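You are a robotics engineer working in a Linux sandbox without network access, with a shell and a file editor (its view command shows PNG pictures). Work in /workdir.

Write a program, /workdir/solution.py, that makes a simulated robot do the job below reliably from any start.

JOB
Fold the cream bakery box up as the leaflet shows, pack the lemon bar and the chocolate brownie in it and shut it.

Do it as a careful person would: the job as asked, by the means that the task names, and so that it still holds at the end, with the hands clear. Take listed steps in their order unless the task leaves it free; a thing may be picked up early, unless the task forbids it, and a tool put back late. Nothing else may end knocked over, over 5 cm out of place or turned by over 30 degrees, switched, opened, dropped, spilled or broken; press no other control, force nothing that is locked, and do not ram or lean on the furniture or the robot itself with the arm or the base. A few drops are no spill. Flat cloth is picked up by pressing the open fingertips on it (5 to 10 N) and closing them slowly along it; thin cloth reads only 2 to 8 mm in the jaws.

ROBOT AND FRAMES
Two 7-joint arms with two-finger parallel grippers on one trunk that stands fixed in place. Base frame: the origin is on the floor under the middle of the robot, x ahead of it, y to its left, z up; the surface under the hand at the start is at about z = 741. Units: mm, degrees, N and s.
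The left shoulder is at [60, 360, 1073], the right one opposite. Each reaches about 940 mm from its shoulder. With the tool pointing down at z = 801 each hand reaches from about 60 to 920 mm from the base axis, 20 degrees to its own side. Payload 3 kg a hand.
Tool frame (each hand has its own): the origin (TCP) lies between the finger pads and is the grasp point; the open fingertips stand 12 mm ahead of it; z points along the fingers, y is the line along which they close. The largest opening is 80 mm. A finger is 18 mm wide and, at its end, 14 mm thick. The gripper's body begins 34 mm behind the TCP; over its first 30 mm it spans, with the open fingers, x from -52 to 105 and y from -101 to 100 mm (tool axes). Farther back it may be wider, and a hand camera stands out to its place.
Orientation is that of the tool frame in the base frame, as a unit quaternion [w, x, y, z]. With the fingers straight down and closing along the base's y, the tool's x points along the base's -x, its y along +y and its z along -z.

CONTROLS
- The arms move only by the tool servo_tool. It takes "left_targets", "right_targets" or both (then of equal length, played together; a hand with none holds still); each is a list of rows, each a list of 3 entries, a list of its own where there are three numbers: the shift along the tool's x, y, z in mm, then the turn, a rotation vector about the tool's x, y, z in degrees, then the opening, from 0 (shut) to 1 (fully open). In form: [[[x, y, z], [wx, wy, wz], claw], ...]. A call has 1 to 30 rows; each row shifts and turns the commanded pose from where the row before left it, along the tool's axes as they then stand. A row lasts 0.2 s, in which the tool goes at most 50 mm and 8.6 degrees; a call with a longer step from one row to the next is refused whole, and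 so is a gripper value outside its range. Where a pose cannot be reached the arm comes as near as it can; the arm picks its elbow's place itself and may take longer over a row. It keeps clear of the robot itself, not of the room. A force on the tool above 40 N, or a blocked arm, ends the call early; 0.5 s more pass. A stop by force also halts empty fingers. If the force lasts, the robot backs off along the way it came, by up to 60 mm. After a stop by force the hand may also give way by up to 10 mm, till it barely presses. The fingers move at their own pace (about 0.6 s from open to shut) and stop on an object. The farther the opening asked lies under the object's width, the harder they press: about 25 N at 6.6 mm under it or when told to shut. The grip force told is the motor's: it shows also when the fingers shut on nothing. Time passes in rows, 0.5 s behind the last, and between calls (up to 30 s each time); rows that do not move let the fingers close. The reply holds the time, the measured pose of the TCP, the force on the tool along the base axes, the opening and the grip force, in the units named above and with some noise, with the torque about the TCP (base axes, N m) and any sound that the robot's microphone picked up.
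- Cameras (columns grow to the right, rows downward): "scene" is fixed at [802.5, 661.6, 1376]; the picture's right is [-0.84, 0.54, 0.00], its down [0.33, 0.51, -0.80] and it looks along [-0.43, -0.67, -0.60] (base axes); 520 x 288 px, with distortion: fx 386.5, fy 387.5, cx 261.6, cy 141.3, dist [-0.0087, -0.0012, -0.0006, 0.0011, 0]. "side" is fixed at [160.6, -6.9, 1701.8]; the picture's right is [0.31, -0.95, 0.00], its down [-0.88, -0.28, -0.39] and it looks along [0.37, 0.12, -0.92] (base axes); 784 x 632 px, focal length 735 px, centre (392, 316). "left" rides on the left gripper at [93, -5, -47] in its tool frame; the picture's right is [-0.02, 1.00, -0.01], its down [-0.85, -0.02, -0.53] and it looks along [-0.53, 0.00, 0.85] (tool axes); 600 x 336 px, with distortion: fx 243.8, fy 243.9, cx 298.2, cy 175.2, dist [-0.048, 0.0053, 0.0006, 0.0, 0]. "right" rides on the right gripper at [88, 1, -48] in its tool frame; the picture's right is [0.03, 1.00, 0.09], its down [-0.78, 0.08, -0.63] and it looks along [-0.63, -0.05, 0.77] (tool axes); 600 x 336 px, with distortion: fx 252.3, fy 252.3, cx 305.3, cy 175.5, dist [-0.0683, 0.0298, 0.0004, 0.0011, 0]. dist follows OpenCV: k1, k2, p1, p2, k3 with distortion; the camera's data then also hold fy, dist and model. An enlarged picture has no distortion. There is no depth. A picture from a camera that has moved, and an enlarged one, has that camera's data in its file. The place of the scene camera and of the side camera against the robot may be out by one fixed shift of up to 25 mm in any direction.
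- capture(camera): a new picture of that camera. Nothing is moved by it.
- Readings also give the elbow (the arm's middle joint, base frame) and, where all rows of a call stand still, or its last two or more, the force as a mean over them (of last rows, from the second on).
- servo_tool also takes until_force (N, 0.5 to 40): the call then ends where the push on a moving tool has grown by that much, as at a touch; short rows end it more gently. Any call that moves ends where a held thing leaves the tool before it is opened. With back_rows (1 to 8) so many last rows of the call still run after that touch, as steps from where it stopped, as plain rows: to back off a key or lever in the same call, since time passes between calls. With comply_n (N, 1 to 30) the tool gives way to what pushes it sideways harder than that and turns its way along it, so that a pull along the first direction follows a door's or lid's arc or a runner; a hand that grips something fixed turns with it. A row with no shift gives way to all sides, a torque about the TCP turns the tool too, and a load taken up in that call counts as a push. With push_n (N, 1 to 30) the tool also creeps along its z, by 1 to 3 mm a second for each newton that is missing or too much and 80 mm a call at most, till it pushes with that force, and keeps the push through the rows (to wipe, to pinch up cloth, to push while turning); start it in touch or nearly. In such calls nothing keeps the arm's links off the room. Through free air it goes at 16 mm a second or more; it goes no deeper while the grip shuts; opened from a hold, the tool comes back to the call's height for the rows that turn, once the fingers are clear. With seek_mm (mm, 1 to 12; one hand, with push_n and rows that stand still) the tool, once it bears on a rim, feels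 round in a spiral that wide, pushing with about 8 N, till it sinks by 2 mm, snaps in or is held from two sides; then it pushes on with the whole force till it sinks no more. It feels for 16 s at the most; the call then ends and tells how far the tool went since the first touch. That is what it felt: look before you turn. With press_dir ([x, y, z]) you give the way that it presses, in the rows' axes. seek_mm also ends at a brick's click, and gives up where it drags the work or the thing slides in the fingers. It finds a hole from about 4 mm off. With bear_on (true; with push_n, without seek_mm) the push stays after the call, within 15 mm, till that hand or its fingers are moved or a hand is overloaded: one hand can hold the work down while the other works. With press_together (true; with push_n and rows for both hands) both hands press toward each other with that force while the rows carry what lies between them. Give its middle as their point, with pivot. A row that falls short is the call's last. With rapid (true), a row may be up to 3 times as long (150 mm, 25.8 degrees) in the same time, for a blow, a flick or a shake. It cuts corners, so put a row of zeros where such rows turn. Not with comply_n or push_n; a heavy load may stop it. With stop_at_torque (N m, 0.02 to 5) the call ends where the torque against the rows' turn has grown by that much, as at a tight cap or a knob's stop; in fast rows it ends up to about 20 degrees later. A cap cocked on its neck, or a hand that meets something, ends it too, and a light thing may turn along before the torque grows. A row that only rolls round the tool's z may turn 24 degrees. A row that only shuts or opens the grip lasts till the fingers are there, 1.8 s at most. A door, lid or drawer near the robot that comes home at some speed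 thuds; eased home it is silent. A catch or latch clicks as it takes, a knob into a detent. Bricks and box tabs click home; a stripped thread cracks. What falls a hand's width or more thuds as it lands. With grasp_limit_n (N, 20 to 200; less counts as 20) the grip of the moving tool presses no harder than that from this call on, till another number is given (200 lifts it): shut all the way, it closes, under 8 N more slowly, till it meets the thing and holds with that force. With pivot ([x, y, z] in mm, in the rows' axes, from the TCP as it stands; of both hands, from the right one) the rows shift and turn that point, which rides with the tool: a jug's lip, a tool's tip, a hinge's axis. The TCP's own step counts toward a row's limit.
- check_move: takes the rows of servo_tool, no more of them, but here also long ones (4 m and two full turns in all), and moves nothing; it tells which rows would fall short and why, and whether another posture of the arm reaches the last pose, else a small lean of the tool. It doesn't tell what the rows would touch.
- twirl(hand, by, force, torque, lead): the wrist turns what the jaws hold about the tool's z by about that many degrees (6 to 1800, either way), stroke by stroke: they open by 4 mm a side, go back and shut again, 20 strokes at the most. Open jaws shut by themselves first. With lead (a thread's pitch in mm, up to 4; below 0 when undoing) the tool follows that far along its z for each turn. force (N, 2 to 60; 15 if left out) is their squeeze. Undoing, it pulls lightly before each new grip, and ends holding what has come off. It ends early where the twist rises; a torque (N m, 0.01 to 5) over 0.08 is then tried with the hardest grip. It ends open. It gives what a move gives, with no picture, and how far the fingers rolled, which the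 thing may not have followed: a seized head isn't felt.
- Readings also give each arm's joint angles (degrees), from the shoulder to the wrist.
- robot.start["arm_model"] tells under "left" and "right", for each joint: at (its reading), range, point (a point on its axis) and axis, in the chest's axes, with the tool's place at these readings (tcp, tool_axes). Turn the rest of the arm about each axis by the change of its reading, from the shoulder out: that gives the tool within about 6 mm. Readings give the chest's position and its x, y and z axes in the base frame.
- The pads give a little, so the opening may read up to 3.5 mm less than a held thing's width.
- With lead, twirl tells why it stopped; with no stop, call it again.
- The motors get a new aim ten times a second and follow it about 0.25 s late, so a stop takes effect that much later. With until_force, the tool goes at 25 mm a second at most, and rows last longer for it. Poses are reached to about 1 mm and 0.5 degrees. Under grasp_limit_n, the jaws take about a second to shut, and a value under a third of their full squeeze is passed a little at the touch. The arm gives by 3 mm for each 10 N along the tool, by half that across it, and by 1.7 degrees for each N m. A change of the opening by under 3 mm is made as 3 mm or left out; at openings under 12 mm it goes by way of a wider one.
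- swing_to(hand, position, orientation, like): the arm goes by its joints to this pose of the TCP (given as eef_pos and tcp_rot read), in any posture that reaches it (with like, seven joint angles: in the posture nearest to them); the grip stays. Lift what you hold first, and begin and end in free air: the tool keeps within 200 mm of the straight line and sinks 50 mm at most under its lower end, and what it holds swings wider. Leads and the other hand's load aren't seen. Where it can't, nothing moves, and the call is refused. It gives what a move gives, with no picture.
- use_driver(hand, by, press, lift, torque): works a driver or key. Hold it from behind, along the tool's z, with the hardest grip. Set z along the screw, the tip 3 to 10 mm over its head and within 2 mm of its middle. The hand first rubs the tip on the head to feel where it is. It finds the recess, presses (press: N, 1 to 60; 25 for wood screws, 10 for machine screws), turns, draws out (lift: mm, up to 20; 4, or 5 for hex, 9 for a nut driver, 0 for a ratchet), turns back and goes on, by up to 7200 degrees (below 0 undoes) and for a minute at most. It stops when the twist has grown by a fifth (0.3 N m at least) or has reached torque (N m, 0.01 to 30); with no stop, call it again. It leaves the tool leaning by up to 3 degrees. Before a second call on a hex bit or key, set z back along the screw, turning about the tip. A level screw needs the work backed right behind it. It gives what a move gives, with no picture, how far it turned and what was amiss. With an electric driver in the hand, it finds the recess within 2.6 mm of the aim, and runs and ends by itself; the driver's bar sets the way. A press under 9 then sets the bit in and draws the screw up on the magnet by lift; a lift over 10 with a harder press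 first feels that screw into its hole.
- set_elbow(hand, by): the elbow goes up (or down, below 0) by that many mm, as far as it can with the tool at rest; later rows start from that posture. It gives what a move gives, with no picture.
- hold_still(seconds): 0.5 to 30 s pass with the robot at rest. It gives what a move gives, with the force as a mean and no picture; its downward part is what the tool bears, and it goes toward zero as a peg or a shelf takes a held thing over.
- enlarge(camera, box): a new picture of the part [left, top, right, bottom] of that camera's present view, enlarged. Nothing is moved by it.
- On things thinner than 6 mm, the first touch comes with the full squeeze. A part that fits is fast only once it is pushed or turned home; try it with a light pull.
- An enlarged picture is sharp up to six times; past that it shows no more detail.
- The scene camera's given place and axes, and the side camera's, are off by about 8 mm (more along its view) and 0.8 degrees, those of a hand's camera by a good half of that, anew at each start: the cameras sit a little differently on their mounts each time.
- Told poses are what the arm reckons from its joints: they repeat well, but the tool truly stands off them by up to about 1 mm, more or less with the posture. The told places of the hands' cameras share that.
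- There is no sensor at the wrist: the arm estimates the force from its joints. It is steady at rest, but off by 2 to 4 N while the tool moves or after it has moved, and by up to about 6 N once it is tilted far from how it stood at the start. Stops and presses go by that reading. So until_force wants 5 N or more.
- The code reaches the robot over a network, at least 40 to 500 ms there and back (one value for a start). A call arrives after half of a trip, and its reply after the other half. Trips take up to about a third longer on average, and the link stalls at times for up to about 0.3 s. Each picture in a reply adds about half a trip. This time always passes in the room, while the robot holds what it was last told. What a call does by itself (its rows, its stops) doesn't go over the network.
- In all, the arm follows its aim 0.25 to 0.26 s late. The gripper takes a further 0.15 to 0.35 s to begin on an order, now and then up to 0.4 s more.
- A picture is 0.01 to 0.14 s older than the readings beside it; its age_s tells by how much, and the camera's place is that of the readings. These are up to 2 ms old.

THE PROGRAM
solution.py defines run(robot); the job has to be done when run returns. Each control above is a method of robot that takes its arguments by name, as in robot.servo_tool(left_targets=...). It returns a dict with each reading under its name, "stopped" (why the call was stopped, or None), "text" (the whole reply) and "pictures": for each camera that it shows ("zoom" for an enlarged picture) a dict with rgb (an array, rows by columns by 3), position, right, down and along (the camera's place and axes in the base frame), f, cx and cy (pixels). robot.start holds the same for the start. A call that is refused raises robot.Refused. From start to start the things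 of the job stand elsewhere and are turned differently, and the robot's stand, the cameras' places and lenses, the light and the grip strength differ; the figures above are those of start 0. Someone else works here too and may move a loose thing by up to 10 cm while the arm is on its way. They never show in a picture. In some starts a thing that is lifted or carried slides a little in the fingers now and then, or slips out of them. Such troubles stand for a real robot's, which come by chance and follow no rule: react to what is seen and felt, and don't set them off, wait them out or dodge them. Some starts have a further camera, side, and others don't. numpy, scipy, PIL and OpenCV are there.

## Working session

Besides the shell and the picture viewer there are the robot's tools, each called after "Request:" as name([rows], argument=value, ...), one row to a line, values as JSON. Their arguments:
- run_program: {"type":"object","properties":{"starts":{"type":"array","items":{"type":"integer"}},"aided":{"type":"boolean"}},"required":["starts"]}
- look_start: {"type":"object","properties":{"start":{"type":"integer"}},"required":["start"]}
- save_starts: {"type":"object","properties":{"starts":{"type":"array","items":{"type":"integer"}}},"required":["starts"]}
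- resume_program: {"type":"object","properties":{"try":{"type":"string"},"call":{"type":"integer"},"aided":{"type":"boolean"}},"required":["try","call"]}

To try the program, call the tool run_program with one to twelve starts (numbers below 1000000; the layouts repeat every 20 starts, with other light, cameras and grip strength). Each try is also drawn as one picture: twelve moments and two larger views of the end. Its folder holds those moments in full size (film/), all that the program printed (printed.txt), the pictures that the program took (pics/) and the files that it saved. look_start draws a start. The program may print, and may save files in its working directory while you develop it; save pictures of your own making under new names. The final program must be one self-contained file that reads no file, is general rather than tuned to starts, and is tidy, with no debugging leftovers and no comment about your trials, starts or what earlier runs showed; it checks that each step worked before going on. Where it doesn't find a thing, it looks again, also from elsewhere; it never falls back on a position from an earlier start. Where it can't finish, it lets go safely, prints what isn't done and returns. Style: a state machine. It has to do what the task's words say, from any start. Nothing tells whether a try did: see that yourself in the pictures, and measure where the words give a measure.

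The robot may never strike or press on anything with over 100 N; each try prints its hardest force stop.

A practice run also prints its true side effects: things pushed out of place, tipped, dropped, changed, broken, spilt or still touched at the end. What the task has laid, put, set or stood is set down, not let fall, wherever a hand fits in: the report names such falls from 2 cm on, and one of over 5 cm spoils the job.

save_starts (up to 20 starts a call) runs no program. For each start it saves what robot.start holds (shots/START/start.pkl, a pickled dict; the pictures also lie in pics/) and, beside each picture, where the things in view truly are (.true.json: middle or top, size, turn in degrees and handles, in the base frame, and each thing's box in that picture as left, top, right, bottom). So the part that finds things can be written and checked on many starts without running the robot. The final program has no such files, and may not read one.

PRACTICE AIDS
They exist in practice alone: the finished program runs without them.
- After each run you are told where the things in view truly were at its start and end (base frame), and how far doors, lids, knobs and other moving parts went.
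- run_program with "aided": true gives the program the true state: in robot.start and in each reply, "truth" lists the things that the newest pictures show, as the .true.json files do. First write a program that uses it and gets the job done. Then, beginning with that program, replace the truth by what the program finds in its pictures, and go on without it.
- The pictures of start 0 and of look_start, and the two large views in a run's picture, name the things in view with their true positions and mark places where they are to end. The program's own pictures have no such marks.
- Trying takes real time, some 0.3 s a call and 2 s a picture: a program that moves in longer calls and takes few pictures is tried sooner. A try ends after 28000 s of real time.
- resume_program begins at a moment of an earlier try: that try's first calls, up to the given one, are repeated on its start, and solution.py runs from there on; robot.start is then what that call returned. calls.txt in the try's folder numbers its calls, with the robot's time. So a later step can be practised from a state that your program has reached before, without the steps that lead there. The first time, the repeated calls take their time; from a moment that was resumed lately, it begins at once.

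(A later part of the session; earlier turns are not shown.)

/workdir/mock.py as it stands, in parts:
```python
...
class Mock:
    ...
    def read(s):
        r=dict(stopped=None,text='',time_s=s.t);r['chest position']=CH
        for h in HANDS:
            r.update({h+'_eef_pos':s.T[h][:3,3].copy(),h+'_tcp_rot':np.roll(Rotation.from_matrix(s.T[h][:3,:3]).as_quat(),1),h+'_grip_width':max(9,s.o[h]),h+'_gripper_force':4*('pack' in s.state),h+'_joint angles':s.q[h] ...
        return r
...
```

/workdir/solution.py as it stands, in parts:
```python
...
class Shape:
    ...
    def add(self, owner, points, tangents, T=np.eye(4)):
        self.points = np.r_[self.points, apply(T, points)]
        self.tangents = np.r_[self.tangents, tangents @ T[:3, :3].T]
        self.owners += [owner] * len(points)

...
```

```bash
cd /workdir && cat src/f_job.py
```

```text
# ------------------------------------------------------------------ the job

GRIP_HEIGHT = 7.0         # of the fingertips above the board
POISE = 6.0               # height of a finger that is about to press
PAD_GIVE = 1.0            # how far a pressed fingertip gives
ON_RIM = (-48, 81, 48)    # where the left hand holds the tray by its front wall
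OVER_LID = 200.0          # height that clears the standing lid
CARRY = 72.0              # height of a carried bar's foot; it clears the walls even if the bar sags
IN_TRAY = 17.0            # height of the fingertips at which the knuckles reach the walls


def lid_point(back, lid, s, inward=0.0):
    """(v, z) of the point `s` along the lid from its crease and `inward` off its middle plane."""
    a = back + lid
    return np.array([-76.5 - 42.8 * cos(back) - s * cos(a) + inward * sin(a), 1.5 + 42.8 * sin(back) + s * sin(a) + inward * cos(a)])


def in_reach(hand, xy, z, R):
    """The tool pose nearest to this one that the arm reaches with ease."""
    out = np.subtract(xy, SHOULDERS[hand])
    return pose([*(SHOULDERS[hand] + out * np.clip(norm(out), REACH[0] + 25, REACH[1] - 10) / norm(out)), z], R)


def aside(T):
    """A pose of the left hand, moved out of the right arm's way."""
    return in_reach(LEFT, T[:2, 3] + [0, 120], T[2, 3], T[:3, :3])


class Job:
    """The states' work.  Each state checks its result and raises Trouble if it is not there."""

    def __init__(self, robot):
        self.arms = Arms(robot)
        self.place = None     # x, y, yaw of the box and the table's height
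        self.folds = {}       # angle of each crease, as last seen
        self.bent = {}        # how far each crease was last bent over
        self.table = None
        self.bars = {}        # x, y, yaw, z, length, width, height of each bar, as last seen
        self.packed = []      # the bars that were seen to lie in the box
        self.locked = False   # whether the front wall's tabs are in
        self.way_back = []    # poses that return the bar in the left hand to where it lay
        self.holding = None   # the hand that last held the box down
        self.doubtful = []    # creases that the present state moves

    # ---- helpers: moving in the box frame

    def at(self, p, R, tip=TIP):
        """Tool pose that puts the tool point `tip` at p, with p and R in the box frame."""
        return placed(*self.place) @ pose(np.subtract(p, R @ tip), R)

    def raised(self, T):
        return shifted(T, [0, 0, max(0, self.place[3] + HOVER + TIP[2] - T[2, 3])])

    def approach(self, **waypoints):
        """Bring both hands down to their work.  They fit side by side only level, and with the right elbow spread."""
        arms, (left, right) = self.arms, ((self.raised(waypoints[hand][0]), waypoints[hand][1]) for hand in HANDS)
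        arms.move({LEFT: [(aside(left[0]), left[1])], RIGHT: [right]})
        arms.set_posture(RIGHT, SPREAD if norm(right[0][:2, 3] - SHOULDERS[RIGHT]) > SPREAD_FROM else UPRIGHT)
        arms.set_posture(LEFT, UPRIGHT)
        arms.hover(left=left, right=right)
        self.check_place()
        arms.move({hand: [waypoint] for hand, waypoint in waypoints.items()}, step=15)

    def withdraw(self):
        """The way back from `approach`."""
        left, right = (self.raised(self.arms.aim[hand]) for hand in HANDS)
        if min(T[2, 3] for T in self.arms.aim.values()) < self.place[3] + HOVER:
            self.arms.move({LEFT: [left, aside(left)], RIGHT: [right, right]}, step=20)

    def let_go(self):
        """Free both hands after a failure.  A bar goes back to where it lay, and the hand that holds the box leaves last."""
        arms, table = self.arms, 760 if self.place is None else self.place[3]
        with arms.if_possible():
            if self.way_back and self.holds_bar():
                arms.rise(LEFT, self.way_back[0][2, 3], step=8)
                arms.go(LEFT, *self.way_back, step=8)
        self.way_back = []
        for hand in sorted(HANDS, key=lambda hand: hand == self.holding) * 2:
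            with arms.if_possible():
                if arms.squeeze(hand) > 0.8:
                    arms.grip(hand, min(80, arms.width(hand) + 10))
                arms.rise(hand, table + TIP[2] + (OVER_LID if hand == RIGHT and "back" in self.bent else HOVER), step=10)
        with arms.if_possible():
            arms.go(LEFT, aside(arms.aim[LEFT]))

    def holder(self, p, R, surface=CARD, finger=1):
        """Waypoint with one corner of one fingertip just over p: a corner slides without chatter."""
        corner = (9, finger * OUTER[1], TIP[2])
        return self.at([*p, surface + POISE], R @ rot("x", 4 * finger) @ rot("y", -4), corner), 80

    def press(self, hand, depth):
        """Let a poised holder lean on the card."""
        self.holding = hand
        self.arms.land(hand, shifted(self.arms.aim[hand], [0, 0, -POISE - depth]), ease=depth / 6)

    def stroke(self, hand, crease, offset, yaw, tip, length):
        _, origin, out, _ = PANELS[crease]
        box = placed(*self.place)
        frame = box @ placed(*np.add(origin, offset), np.degrees(np.arctan2(out[1], out[0])), 0)
        return Stroke(self.arms, hand, frame, box[:3, :3] @ down(yaw), tip, length)

    # ---- helpers: looking

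    def views_from(self, **poses):
        for hand in poses:
            self.arms.set_posture(hand, UPRIGHT)
        self.arms.hover(**{hand: (T, 80) for hand, T in poses.items()})
        return [self.arms.view(hand) for hand in poses]

    def look(self, *creases):
        """Find the box from above, and measure its folds; those named may stand at any angle."""
        self.withdraw()
        v = min(0, 0.5 * np.mean(PANELS[creases[0]][3], 0)[1]) if creases else -30
        for height in (190, 330):
            centre = apply(placed(*self.place), [0, v, height])
            views = self.views_from(**{hand: in_reach(hand, centre[:2] + [40 * s, -130 * s], centre[2], down(90 * s - 45))
                                       for s, hand in HAND_ON.items()})
            support, place, folds = find_box(views, self.place, self.folds, creases)
            if support > SEEN:
                self.place, self.folds = place, folds
                return views
        raise Trouble("the box was not found")

    def check_place(self):
        """Someone may have moved the box since it was last looked at."""
        views, shape = [self.arms.view(hand) for hand in HANDS], box_shape(self.folds)
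        best = search(views, shape, self.place, 110, 20, 6)
        here, there = (scores(views, shape, place, blur=3).item() for place in (self.place, best))
        if there > 1.2 * here:
            raise Trouble("the box has been moved")

    def angle(self, crease):
        return self.folds.get(crease, 0.0)

    # ---- helpers: sliding the box to where a step has room

    def make_room(self, needs, *later):
        """Slide the box until `needs` are met, where possible to a place that also suits the later steps."""
        for _ in range(4):
            have = self.table.margin(needs, self.place)
            for n in range(len(later), -1, -1):
                all_needs = sum(later[:n], needs)
                goal = self.table.best_place(all_needs, self.place, 240, np.arange(-60, -17, 3), 28)
                if self.table.margin(all_needs, goal) > 12:
                    break
            if have > min(8, self.table.margin(needs, goal) - 8):
                return
            self.slide(goal)
        if self.table.margin(needs, self.place) < -20:
            raise Trouble("there is no room to work")

    def slide(self, goal):
        """Press on the box with one finger of each hand and draw it along."""
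        flat = self.angle("front") < 10
        splayed = not self.locked and max(self.angle(("side", s)) for s in HAND_ON) > 40
        spots = {LEFT: ON_RIM if self.locked else (-32 * splayed, 100 if flat else 45, CARD), RIGHT: (32 * splayed, -112, CARD)}
        outline = TRAY if self.locked else BLANK
        way = (goal - self.place[:3]) * [1.03, 1.03, 1.1]
        places = [self.table.best_place(outline, p, 48, [p[2]], 8) for p in self.place[:3] + np.linspace(0, way, 9)[1:]]
        turn = (goal[2] - self.place[2]) * (1 if flat else 0.5)
        self.approach(**{hand: self.holder(spots[hand][:2], down(90 * s + turn), spots[hand][2]) for s, hand in HAND_ON.items()})
        for hand in HANDS:
            self.press(hand, 4.5)
        self.arms.move({hand: [shifted(self.arms.aim[hand], apply(placed(*p, self.place[3]) - placed(*self.place), spots[hand]))
                               for p in places] for hand in HANDS}, step=3)
        self.place = np.r_[goal, self.place[3]]
        self.look()

    # ---- states

    def survey(self):
        """Find the blank, feel the table's height, correct the hand cameras and map the table."""
        arms, blank, views = self.arms, box_shape({}), []
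        for tilt in (22, 0):
            views += self.views_from(**{hand: pose([450, -40 - 210 * s, 1130], rot("y", tilt) @ DOWN) for s, hand in HAND_ON.items()})
        place = search(views, blank, search(views, blank, [550, -120, -15, 741], 260, 70, 10), 12, 5, 3)
        self.place = snap(views, lambda q: (blank, placed(*q)), place, [10, 10, 3, 10])
        if scores(views, blank, self.place, blur=4).item() < SEEN:
            raise Trouble("the flat box was not found")
        centre = apply(placed(*self.place), [0, -60, 270])
        for yaw in (80, 170):
            views += self.views_from(**{hand: in_reach(hand, centre[:2] - [0, 140 * s], centre[2], down(s * yaw))
                                        for s, hand in HAND_ON.items()})
        self.feel_table()

        def model(q):
            arms.mounts.update(left=q[3:9], right=q[9:])
            return blank, placed(*q[:3], self.place[3])

        start, slack = np.r_[self.place[:3], np.zeros(12)], [10, 10, 2] + [5, 5, 10, 0.6, 0.6, 0.6] * 2
        self.place[:3] = snap(views, model, start, slack, WIDE_WINDOWS)[:3]
        if min(scores([view], blank, self.place).item() for view in views[4:]) < SEEN:
            raise Trouble("the cameras disagree about the box")
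        self.table = Tabletop(views, self.place)
        self.look()

    def feel_table(self):
        arms, start = self.arms, self.holder((0, -30), down(45 - self.place[2]), CARD + 15)[0]
        arms.hover(left=aside(arms.aim[LEFT]), right=self.raised(start))
        arms.go(RIGHT, start, step=15)
        for _ in range(15):
            arms.land(RIGHT, shifted(arms.aim[RIGHT], [0, 0, -3.5]))
            if arms.lag(RIGHT)[2] > 2.5:
                self.place[3] += (arms.measured(RIGHT) - start)[2, 3] + POISE + 15 + PAD_GIVE
                return arms.go(RIGHT, self.raised(start))
        raise Trouble("the table was not felt")

    def fold(self, crease, stroke, holder, rest, over, dwell):
        """Stand a panel up while the other hand holds its parent down.  It springs back to about `rest`."""
        other, self.doubtful = HANDS[stroke.hand == LEFT], [crease]
        if crease in self.bent and self.angle(crease) > 0.6 * rest:
            over = self.bent[crease] + min(20, (rest - self.angle(crease)) / 0.6)
        self.approach(**{stroke.hand: stroke.above(), other: holder})
        stroke.land()
        self.press(other, 12)
        if self.angle(crease) < 12:
            stroke.lift_edge()
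        self.bent[crease] = min(over, 176)
        stroke.bend(self.bent[crease], dwell)
        self.folds[crease] = rest

    def fold_side(self, s):
        side = ("side", s)
        if self.angle(side) < 81:
            self.make_room(FOR_SIDES, FOR_EARS + FOR_FRONT)
            stroke = self.stroke(HAND_ON[s], side, (0, -35 * s), 90 * s, OUTER, 43.1)
            self.fold(side, stroke, self.holder((-15 * s, 44 * s), down(-90 * s)), rest=88, over=156, dwell=10)
            self.folds.update({("ear", s, e): -20 for e in (-1, 1)})
            self.look(side)
        if self.angle(side) < 81:
            raise Trouble("the side does not stand")

    def fold_ear(self, s, e):
        """Sweep the ear inward with the inner finger, then pinch it against the side to set the crease."""
        self.make_room(FOR_EARS, FOR_FRONT)
        arms, hand, other, r = self.arms, HAND_ON[s], HAND_ON[-s], 47 if e > 0 else 41
        self.doubtful = [("ear", s, e)]

        def finger(x, y, opening, z=13, lean=0, swing=0):
            """x, y: from the ear's crease to the finger's leading corner, inward and toward the ear."""
            R = rot("z", -swing * (s == e == 1)) @ rot("y", s * lean) @ down(90 * s)
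            return self.at([s * (81.5 - x), e * (73.5 + y), z], R, (9 * s * e, opening / 2 + FINGER, TIP[2])), opening

        def sweep(a, *rest):
            return finger(r * sin(a), r * cos(a) + 1.5 * sin(a), *rest)

        hold = {(1, 1): (-60, 150), (-1, -1): (70, -180)}.get((s, e), (-35 * s, 54 * s))
        self.approach(**{hand: finger(-34, r - 5, 30, 15, 9, 40), other: self.holder(hold, down(-90 * s))})
        self.press(other, 8)
        arms.go(hand, finger(-11, r, 30, 15, 9, 35), *[sweep(a, 30, 15 + a / 15, 9, 27 - 0.6 * a) for a in (0, 15, 30, 45)], step=6)
        arms.go(hand, *[sweep(a, 60, 16) for a in (60, 75, 90)], finger(41, -15, 60), finger(41, -20, 40), step=4.5)
        arms.go(hand, finger(41, -20, 40), finger(34, -33, 24), finger(27.5, -38, 15), step=2.5)
        arms.go(hand, finger(41, -15, 55), finger(41, 15, 60), step=15)
        self.folds["ear", s, e] = 86
        self.look(("ear", s, e))
        if self.angle(("ear", s, e)) < 72:
            raise Trouble("the ear does not stay in")

    def fold_front(self):
        """Crease the knee, stand the front wall up, roll it over the ears and squeeze the tabs into their slots."""
        self.make_room(FOR_FRONT)
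        arms, stroke = self.arms, self.stroke(LEFT, "front", (0, 0), 0, (0, -21, 12), 91.5)
        self.doubtful, holder = ["front"], self.holder((10, -50), down(90))

        def pad(x, z, opening, tilt, depth=0.0):
            """x, z: the pad of the inner finger at its tip, or a point `depth` behind it."""
            R = stroke.frame[:3, :3] @ rot("y", tilt) @ down(-90)
            return pose(apply(stroke.frame, [x, 0, z]) - R @ [0, -opening / 2 - depth, TIP[2]], R), opening

        def inner_wall(front, knee, r):
            a = front + knee
            return np.array([43.5 * cos(front) + r * cos(a) + 1.5 * sin(a) - 1, 1.5 + 43.5 * sin(front) + r * sin(a) - 1.5 * cos(a)])

        if self.angle("front") + 2 * self.angle("inner") < 135:
            self.approach(left=stroke.above(), right=holder)
            stroke.land()
            self.press(RIGHT, 9)
            if inner_wall(self.angle("front"), 2 * self.angle("inner"), 48)[1] < 15:
                stroke.lift_edge()
            arms.go(LEFT, *[pad(*inner_wall(10 + 8 * t, 5 + 65 * t, 48) - [0, 7], 14, 0, FINGER) for t in np.linspace(0, 1, 12)], step=4)
            arms.go(LEFT, *[pad(*inner_wall(20 + 68 * t, 70, 39), 14 + 30 * t, 18 * t, FINGER) for t in np.linspace(0, 1, 15)], step=3, turn=3)
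        else:
            self.approach(left=pad(43.5 * cos(self.angle("front")) - 22, 53, 44, 24), right=holder)
            self.press(RIGHT, 9)
        arms.go(LEFT, pad(-30, 49, 40, 18), pad(-32, 44, 37, 15), pad(-31, 36, 35, 12), step=2, turn=3)
        arms.go(RIGHT, self.raised(arms.aim[RIGHT]), self.at([130, -90, HOVER], down(90)), step=20)
        arms.go(LEFT, pad(-28, 26, 31, 6), pad(-26, 17, 28, 0), pad(-25, 10, 26, 0), step=2, turn=3)
        arms.go(LEFT, pad(-21, 12, 22, 0), pad(-11.5, 13, 14, 0), step=2)
        for pinch in (9.4, 9.0, 9.6, 8.6, 9.2, 8.0):
            arms.go(LEFT, pad(-11.5, 14, 14, 0), step=2, opening=14)
            arms.grip(LEFT, pinch)
            arms.land(LEFT, shifted(arms.aim[LEFT], [0, 0, -7]))
            if arms.clicks >= 2:
                break
            arms.grip(LEFT, 14)
        arms.grip(LEFT, 24)
        self.folds.update({"front": 89, "inner": 90, ("ear", -1, 1): 90, ("ear", 1, 1): 90})
        self.look("front")
        if not arms.clicks or self.angle("front") < 78:
            raise Trouble("the tabs are not in their slots")
        self.folds.update(front=89, inner=90)
        self.locked = True

    def fold_wing(self, s):
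        """The wings are left springy: their pressure on the sides is what holds the lid shut."""
        wing = ("wing", s)
        if self.angle(wing) < 46:
            self.make_room(FOR_WINGS, FOR_FLAP, FOR_LID)
            stroke = self.stroke(HAND_ON[s], wing, (0, -203 - 25 * s), 90 * s, OUTER, 34.4)
            self.fold(wing, stroke, self.holder((-15 * s, -203 + 54 * s), down(-90 * s)), rest=56, over=108, dwell=0.5)
            self.look(wing)
        if self.angle(wing) < 46:
            raise Trouble("the wing does not stay up")

    def fold_flap(self):
        if self.angle("flap") < 89:
            self.make_room(FOR_FLAP, FOR_LID)
            stroke = self.stroke(RIGHT, "flap", (35, 0), 180, (0, -21, 12), 33.8)
            self.fold("flap", stroke, self.holder((-44, -200), down(0), finger=-1), rest=96, over=166, dwell=10)
            self.look("flap")
        if self.angle("flap") < 89:
            raise Trouble("the flap does not stand")
```

```bash
cd /workdir && cat src/f_pack.py src/g_job2.py src/h_run.py
```

```text
    def look_for_bars(self, wanted):
        """Look from two sides where the bars were last seen, then farther round and on the way to the box."""
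        last = np.mean([self.bars[name][:2] if name in self.bars else self.table.bars_at for name in wanted], 0)
        board, table = [self.place[3] + BOARD + 1], [self.place[3] + CARD]
        looks = ((last, 210, 130, board), (last, 320, 190, board + table),
                 ((last + self.place[:2]) / 2, 300, 190, board + table), (self.place[:2], 250, 130, table))
        for least, (centre, height, reach, levels) in product((BAR_SURE, BAR_LIKELY), looks):
            views = []
            for yaw in (-170, -70):
                views += self.views_from(left=in_reach(LEFT, centre + 40 * down(yaw)[:2, 0], self.place[3] + height, down(yaw)))
            bars = find_bars(views, centre, reach, levels, least)
            if all(name in bars for name in wanted):
                return self.note_bars({name: bars[name] for name in wanted})
        raise Trouble("the " + " or the ".join(wanted) + " was not found")

    def finger_room(self, name, offset):
        """Room for each finger that holds this bar `offset` off its middle, up to the other bar and the box's walls."""
        bar = self.bars[name]
        walls = [np.r_[apply(placed(*self.place), [u, v, 0])[:2], self.place[2:], *size]
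                 for u, v, *size in ((-81.5, 0, 5, 150), (81.5, 0, 5, 150), (0, 73.5, 163, 10), (0, -73.5, 163, 5))]
        others = walls + [other for other in self.bars.values() if other is not bar]
        fingers = [[(offset + x, s * (bar[5] / 2 + y), 0) for x in (-9, 0, 9) for y in (4, 9, FINGER)] for s in (-1, 1)]
        return np.array([min(distance(apply(placed(*bar[:4]), finger), other) for other in others) for finger in fingers])

    def in_box(self, bar):
        return apply(inv(placed(*self.place)), footprint(bar)).reshape(-1, 3)

    def note_bars(self, seen):
        self.bars.update(seen)
        self.packed += [name for name, bar in seen.items() if (abs(self.in_box(bar)[:, :2] + [0, 4]) < [73, 67]).all()]

    def look_into_box(self):
        self.packed = []
        self.note_bars(find_bars(self.look(), self.place[:2], 60, [self.place[3] + CARD + 1], BAR_SURE))

    def pack_bar(self, count):
        """Move one more bar into the box, unless that holds `count` bars already."""
        self.doubtful = []
        self.make_room(FOR_LID)
        self.look_into_box()
        wanted = [name for name in (LEMON, BROWNIE) if name not in self.packed]
        if len(self.packed) < count:
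            self.arms.go(RIGHT, in_reach(RIGHT, self.place[:2] + [20, -270], self.place[3] + 230, down(45)))
            self.look_for_bars(wanted)
        if len(self.packed) < count:
            name, offset = max(product([name for name in wanted if name not in self.packed], (0, -10, 10)),
                               key=lambda grasp: min(*self.finger_room(*grasp), 4 if grasp[1] else 40))
            self.lay_bar(name, self.take_bar(name, offset))
            self.look_into_box()
        if len(self.packed) < count:
            raise Trouble("a bar is missing from the box")

    def take_bar(self, name, offset):
        """Lift a bar by its long sides, `offset` off its middle; return the middle of its foot in the tool frame."""
        arms, bar, room = self.arms, self.bars[name], self.finger_room(name, offset)
        if room.min() < 0:
            raise Trouble(f"there is no room for the fingers beside the {name}")
        play, width = np.maximum(room - 4, 2), bar[5] + 0.7
        play = np.minimum(play, 27 - min(*play, 13.5))

        def over_bar(foot):
            xy = apply(placed(*bar[:4]), [offset, (play[1] - play[0]) / 2, 0])[:2]
            return pose([*xy, self.place[3] + foot + GRIP_HEIGHT + TIP[2]], down(wrap(bar[2] + 110, 180) - 110))

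        arms.hover(left=(over_bar(HOVER - GRIP_HEIGHT), min(80, width + play.sum())))
        if scores([arms.view(LEFT)], block_shape(bar[4:]), bar[:4], blur=1.5).item() < SEEN:
            raise Trouble(f"the {name} is no longer where it was")
        arms.go(LEFT, over_bar(BOARD), step=4, until_force=10)
        self.way_back = [over_bar(BOARD)]
        self.grip_softly(width)
        self.way_back.insert(0, over_bar(CARRY))
        arms.go(LEFT, over_bar(CARRY), step=8)
        self.check_grip(name)
        return apply(inv(arms.aim[LEFT]), [*bar[:2], self.place[3] + CARRY]) * [1, 0, 1]

    def lay_bar(self, name, foot):
        """Lay the held bar along a side of the box, or in the middle of the room that the other one leaves."""
        arms, u = self.arms, -36.0
        for other in self.packed:
            taken = self.in_box(self.bars[other])[:, 0]
            u = (taken.max() + 80) / 2 if taken.mean() < 0 else (taken.min() - 80) / 2
        arms.go(LEFT, self.at([u, -3, CARRY], down(-90), foot), step=12, turn=4)
        self.check_place()
        self.check_grip(name)
        arms.go(LEFT, self.at([u, -3, IN_TRAY - GRIP_HEIGHT], down(-90), foot), step=4)
        self.way_back = []
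        arms.grip(LEFT, arms.opening[LEFT] + 7)
        arms.go(LEFT, self.raised(arms.aim[LEFT]), step=5)

    def grip_softly(self, width):
        """Close by 3 to 4 mm on the bar, which holds it with 2 N and leaves no dent.

        Jaws that meet a thing during a move pinch it hard for a moment, so they start from wide and arrive after the move.
        """
        arms, T, wide = self.arms, self.arms.aim[LEFT], self.arms.opening[LEFT]
        for squash, enough in ((3.5, 1.7), (4.4, 0.9), (6.0, 0.9)):
            arms.go(LEFT, shifted(T, [0, 0, 1]), opening=wide, grasp_limit_n=20)
            arms.wait(0.5)
            arms.go(LEFT, T, opening=width - squash)
            arms.wait(1)
            if self.mean_squeeze() > enough:
                return
        raise Trouble("nothing is between the fingers")

    def mean_squeeze(self):
        readings = []
        for _ in range(3):
            self.arms.wait(0.5)
            readings.append(self.arms.squeeze(LEFT))
        return np.mean(readings)

    def holds_bar(self):
        return self.arms.squeeze(LEFT) > 0.8 or self.mean_squeeze() > 0.6

    def check_grip(self, name):
        if not self.holds_bar():
            raise Trouble(f"the {name} is not in the fingers")

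    def hold_front(self, right):
        """Hold the tray down by its front wall, with the right hand at the given waypoint."""
        self.doubtful = ["back"]
        self.approach(left=self.holder(ON_RIM[:2], rot("y", -10) @ down(-90), ON_RIM[2]), right=right)
        self.press(LEFT, 9)

    def raise_lid(self):
        """Pinch the far wing and swing the lid up about the floor's back crease, which sets that crease."""
        self.make_room(FOR_LID)
        arms = self.arms

        def pinch(back, inward=22.5, u=77):
            return self.at([u, *lid_point(back, 0, 96, inward)], rot("x", 15 - back) @ down(90), (0, 0, 0))

        if self.angle("back") < 19:
            start, self.bent["back"] = max(0, self.angle("back")), self.bent.get("back", 59) + 6
            self.hold_front((pinch(start, u=84), 56))
            arms.go(RIGHT, (pinch(start), 24), step=1.5)
            arms.grip(RIGHT, 0)
            arms.go(RIGHT, *map(pinch, np.linspace(start, self.bent["back"], 24)), step=12)
            arms.wait(3)
            arms.go(RIGHT, *map(pinch, np.linspace(self.bent["back"], 28, 8)), step=20)
            arms.grip(RIGHT, 60)
            arms.go(RIGHT, pinch(28, 80))
            self.folds.update(back=26)
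            self.look("back")
        if self.angle("back") < 19:
            raise Trouble("the lid does not stay up")

    def lower_lid(self):
        """Push the lid over with the right hand's body, then squeeze the wings in and lead them into the tray."""
        arms, opening = self.arms, 26
        if self.wings_caught():
            return

        def push(back, lid, below=18):
            p = lid_point(back, lid, 143.2 - below, -1.5) if back + lid >= 90 else lid_point(back, lid, 143.2, -1.5) - [0, below]
            return self.at([108, *p], down(90), (-24, opening / 2 + FINGER, -34))

        def palm(s, lid, u, lean=14, lift=0):
            """The palm lies on the lid's corner, with the inner fingertip at u."""
            corner = lid_point(90, lid, 144.7, -1.5) + [-4, lift]
            contact = (0, opening / 2 + FINGER + (u - 78 + 49 * sin(lean)) / cos(lean), -37)
            return self.at([s * 78, *corner], rot("y", s * lean) @ down(90 * s), contact)

        def palms(*points, step):
            arms.move({hand: [palm(s, *p) for p in points] for s, hand in HAND_ON.items()}, step=step)

        start, behind = push(22, 0), -20 * placed(*self.place)[:3, 1]
        self.hold_front((shifted(start, [0, 0, 120]), opening))
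        arms.go(RIGHT, shifted(start, behind + [0, 0, 80]), shifted(start, behind), start, step=20)
        arms.go(RIGHT, *[push(*p) for p in ((30, 2), (40, 8), (50, 10), (62, 12), (75, 14), (87, 20), (90, 34))], step=6)
        arms.go(RIGHT, push(90, 36, 0), palm(1, 36, 108, 0), palm(1, 36, 106), step=4, turn=3)
        arms.rise(LEFT, self.place[3] + 82)
        arms.go(LEFT, (self.at([-160, 72, 90], down(-90)), opening), palm(-1, 36, 160, lift=6), palm(-1, 36, 106, lift=4), step=15, turn=3)
        palms((36, 92), (36, 71), step=2)
        palms((44, 71), (52, 71), (60, 71), step=3)
        palms((60, 100), (60, 108, 14, 15), step=4)
        palms((60, 120, 14, 70), step=10)
        self.folds.update({"back": 90, "lid": 61, ("wing", -1): 86, ("wing", 1): 86})
        self.look("back")
        if not self.wings_caught():
            self.folds.update({("wing", s): 56 for s in HAND_ON})
            raise Trouble("the wings did not stay in the tray")

    def wings_caught(self):
        return self.angle("back") > 78 and self.angle("back") + self.angle("lid") > 140

    def shut_lid(self):
        """One finger stands as a shoehorn on the front wall while the other hand presses the lid down."""
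        arms = self.arms
        if not self.wings_caught():
            return "lower the lid"

        def horn(v, z):
            return self.at([-45, v, z], rot("x", -30) @ down(-90) @ rot("x", 3), (-9, 47, TIP[2]))

        def thumb(lid, lift=0):
            return self.at([30, *lid_point(90, lid, 115, -1.5) + [0, lift]], down(90) @ rot("x", 4) @ rot("y", 2), (-9, 54, TIP[2]))

        arms.go(LEFT, self.at([-110, 110, 150], down(-90), OUTER), horn(100, 66), horn(78, 58), step=15, opening=80)
        arms.go(LEFT, horn(64, 56), step=2)
        arms.land(LEFT, horn(64, 49))
        arms.go(RIGHT, thumb(60, 25), step=15, opening=80)
        arms.go(RIGHT, thumb(68), step=4)
        arms.go(RIGHT, thumb(74), thumb(81), step=2)
        arms.go(LEFT, horn(66, 58), horn(110, 80), self.at([-200, 120, HOVER], down(-90)), step=15)
        arms.go(RIGHT, thumb(88), thumb(91.5), step=2)
        arms.go(RIGHT, thumb(90, 10), step=2)
        self.folds.update(lid=90)
        self.look("back")
        if self.angle("back") + self.angle("lid") < 176:
            raise Trouble("the lid is not down")

    def stand_back(self):
        with self.arms.if_possible():
            self.arms.move({hand: [in_reach(hand, T[:2, 3], max(T[2, 3], 1000), T[:3, :3])] for hand, T in self.arms.aim.items()})
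        for s, hand in HAND_ON.items():
            with self.arms.if_possible():
                self.arms.go(hand, (pose([430, -430 * s, 1100], down(45 * s)), 80))


# ------------------------------------------------------------------ the state machine

STATES = {
    "find the box": (Job.survey,),
    "fold the near side": (Job.fold_side, -1),
    "fold the far side": (Job.fold_side, 1),
    "fold the far front ear": (Job.fold_ear, 1, 1),
    "fold the far back ear": (Job.fold_ear, 1, -1),
    "fold the near front ear": (Job.fold_ear, -1, 1),
    "fold the near back ear": (Job.fold_ear, -1, -1),
    "lock the front wall": (Job.fold_front,),
    "fold the near wing": (Job.fold_wing, -1),
    "fold the far wing": (Job.fold_wing, 1),
    "fold the flap": (Job.fold_flap,),
    "pack the first bar": (Job.pack_bar, 1),
    "pack the second bar": (Job.pack_bar, 2),
    "raise the lid": (Job.raise_lid,),
    "lower the lid": (Job.lower_lid,),
    "shut the lid": (Job.shut_lid,),
}
TRIES = 5


def enter(job, state):
    """Do a state's work and return the next state."""
    work, *arguments = STATES[state]
    order = list(STATES) + [None]
    return work(job, *arguments) or order[order.index(state) + 1]


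def run(robot):
    job, state, failures = Job(robot), next(iter(STATES)), dict.fromkeys(STATES, 0)
    while state:
        try:
            if failures[state] and job.table:
                job.look(*job.doubtful)
            state = enter(job, state)
        except (Trouble, robot.Refused) as trouble:
            failures[state] += 1
            print(f"Could not {state}: {trouble}.")
            job.let_go()
            if failures[state] == TRIES:
                print("Not done: " + ", ".join(list(STATES)[list(STATES).index(state):]) + ".")
                break
    job.stand_back()
```

```bash
cd /workdir && cat src/*.py > solution.py && python3 -m py_compile solution.py && (python3 -m pyflakes solution.py 2>&1 | head); grep -n "truth\|open(\|pickle\|harness" solution.py; awk '{ if (length($0) > 135) print FILENAME": "FNR": "length($0) }' solution.py; python3 - <<'E'
import ast,re
s=open('solution.py').read()
t=ast.parse(s)
names=set()
for n in ast.walk(t):
    if isinstance(n,(ast.FunctionDef,ast.ClassDef)): names.add(n.name)
for n in t.body:
    if isinstance(n,ast.Assign):
        for x in ast.walk(n):
            if isinstance(x,ast.Name) and isinstance(x.ctx,ast.Store): names.add(x.id)
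print([n for n in names if len(re.findall(r'\b'+n+r'\b',s))<2])
E
sed -n 1120,1130p solution.py; cp solution.py final_v1.py
```

```text
python3.13: No module named pyflakes
solution.py: 1082: 137
solution.py: 1083: 143
solution.py: 1298: 139
['__add__']
            stroke = self.stroke(RIGHT, "flap", (35, 0), 180, (0, -21, 12), 33.8)
            self.fold("flap", stroke, self.holder((-44, -200), down(0), finger=-1), rest=96, over=166, dwell=10)
            self.look("flap")
        if self.angle("flap") < 89:
            raise Trouble("the flap does not stand")

    def look_for_bars(self, wanted):
        """Look from two sides where the bars were last seen, then farther round and on the way to the box."""
        last = np.mean([self.bars[name][:2] if name in self.bars else self.table.bars_at for name in wanted], 0)
        board, table = [self.place[3] + BOARD + 1], [self.place[3] + CARD]
        looks = ((last, 210, 130, board), (last, 320, 190, board + table),
```

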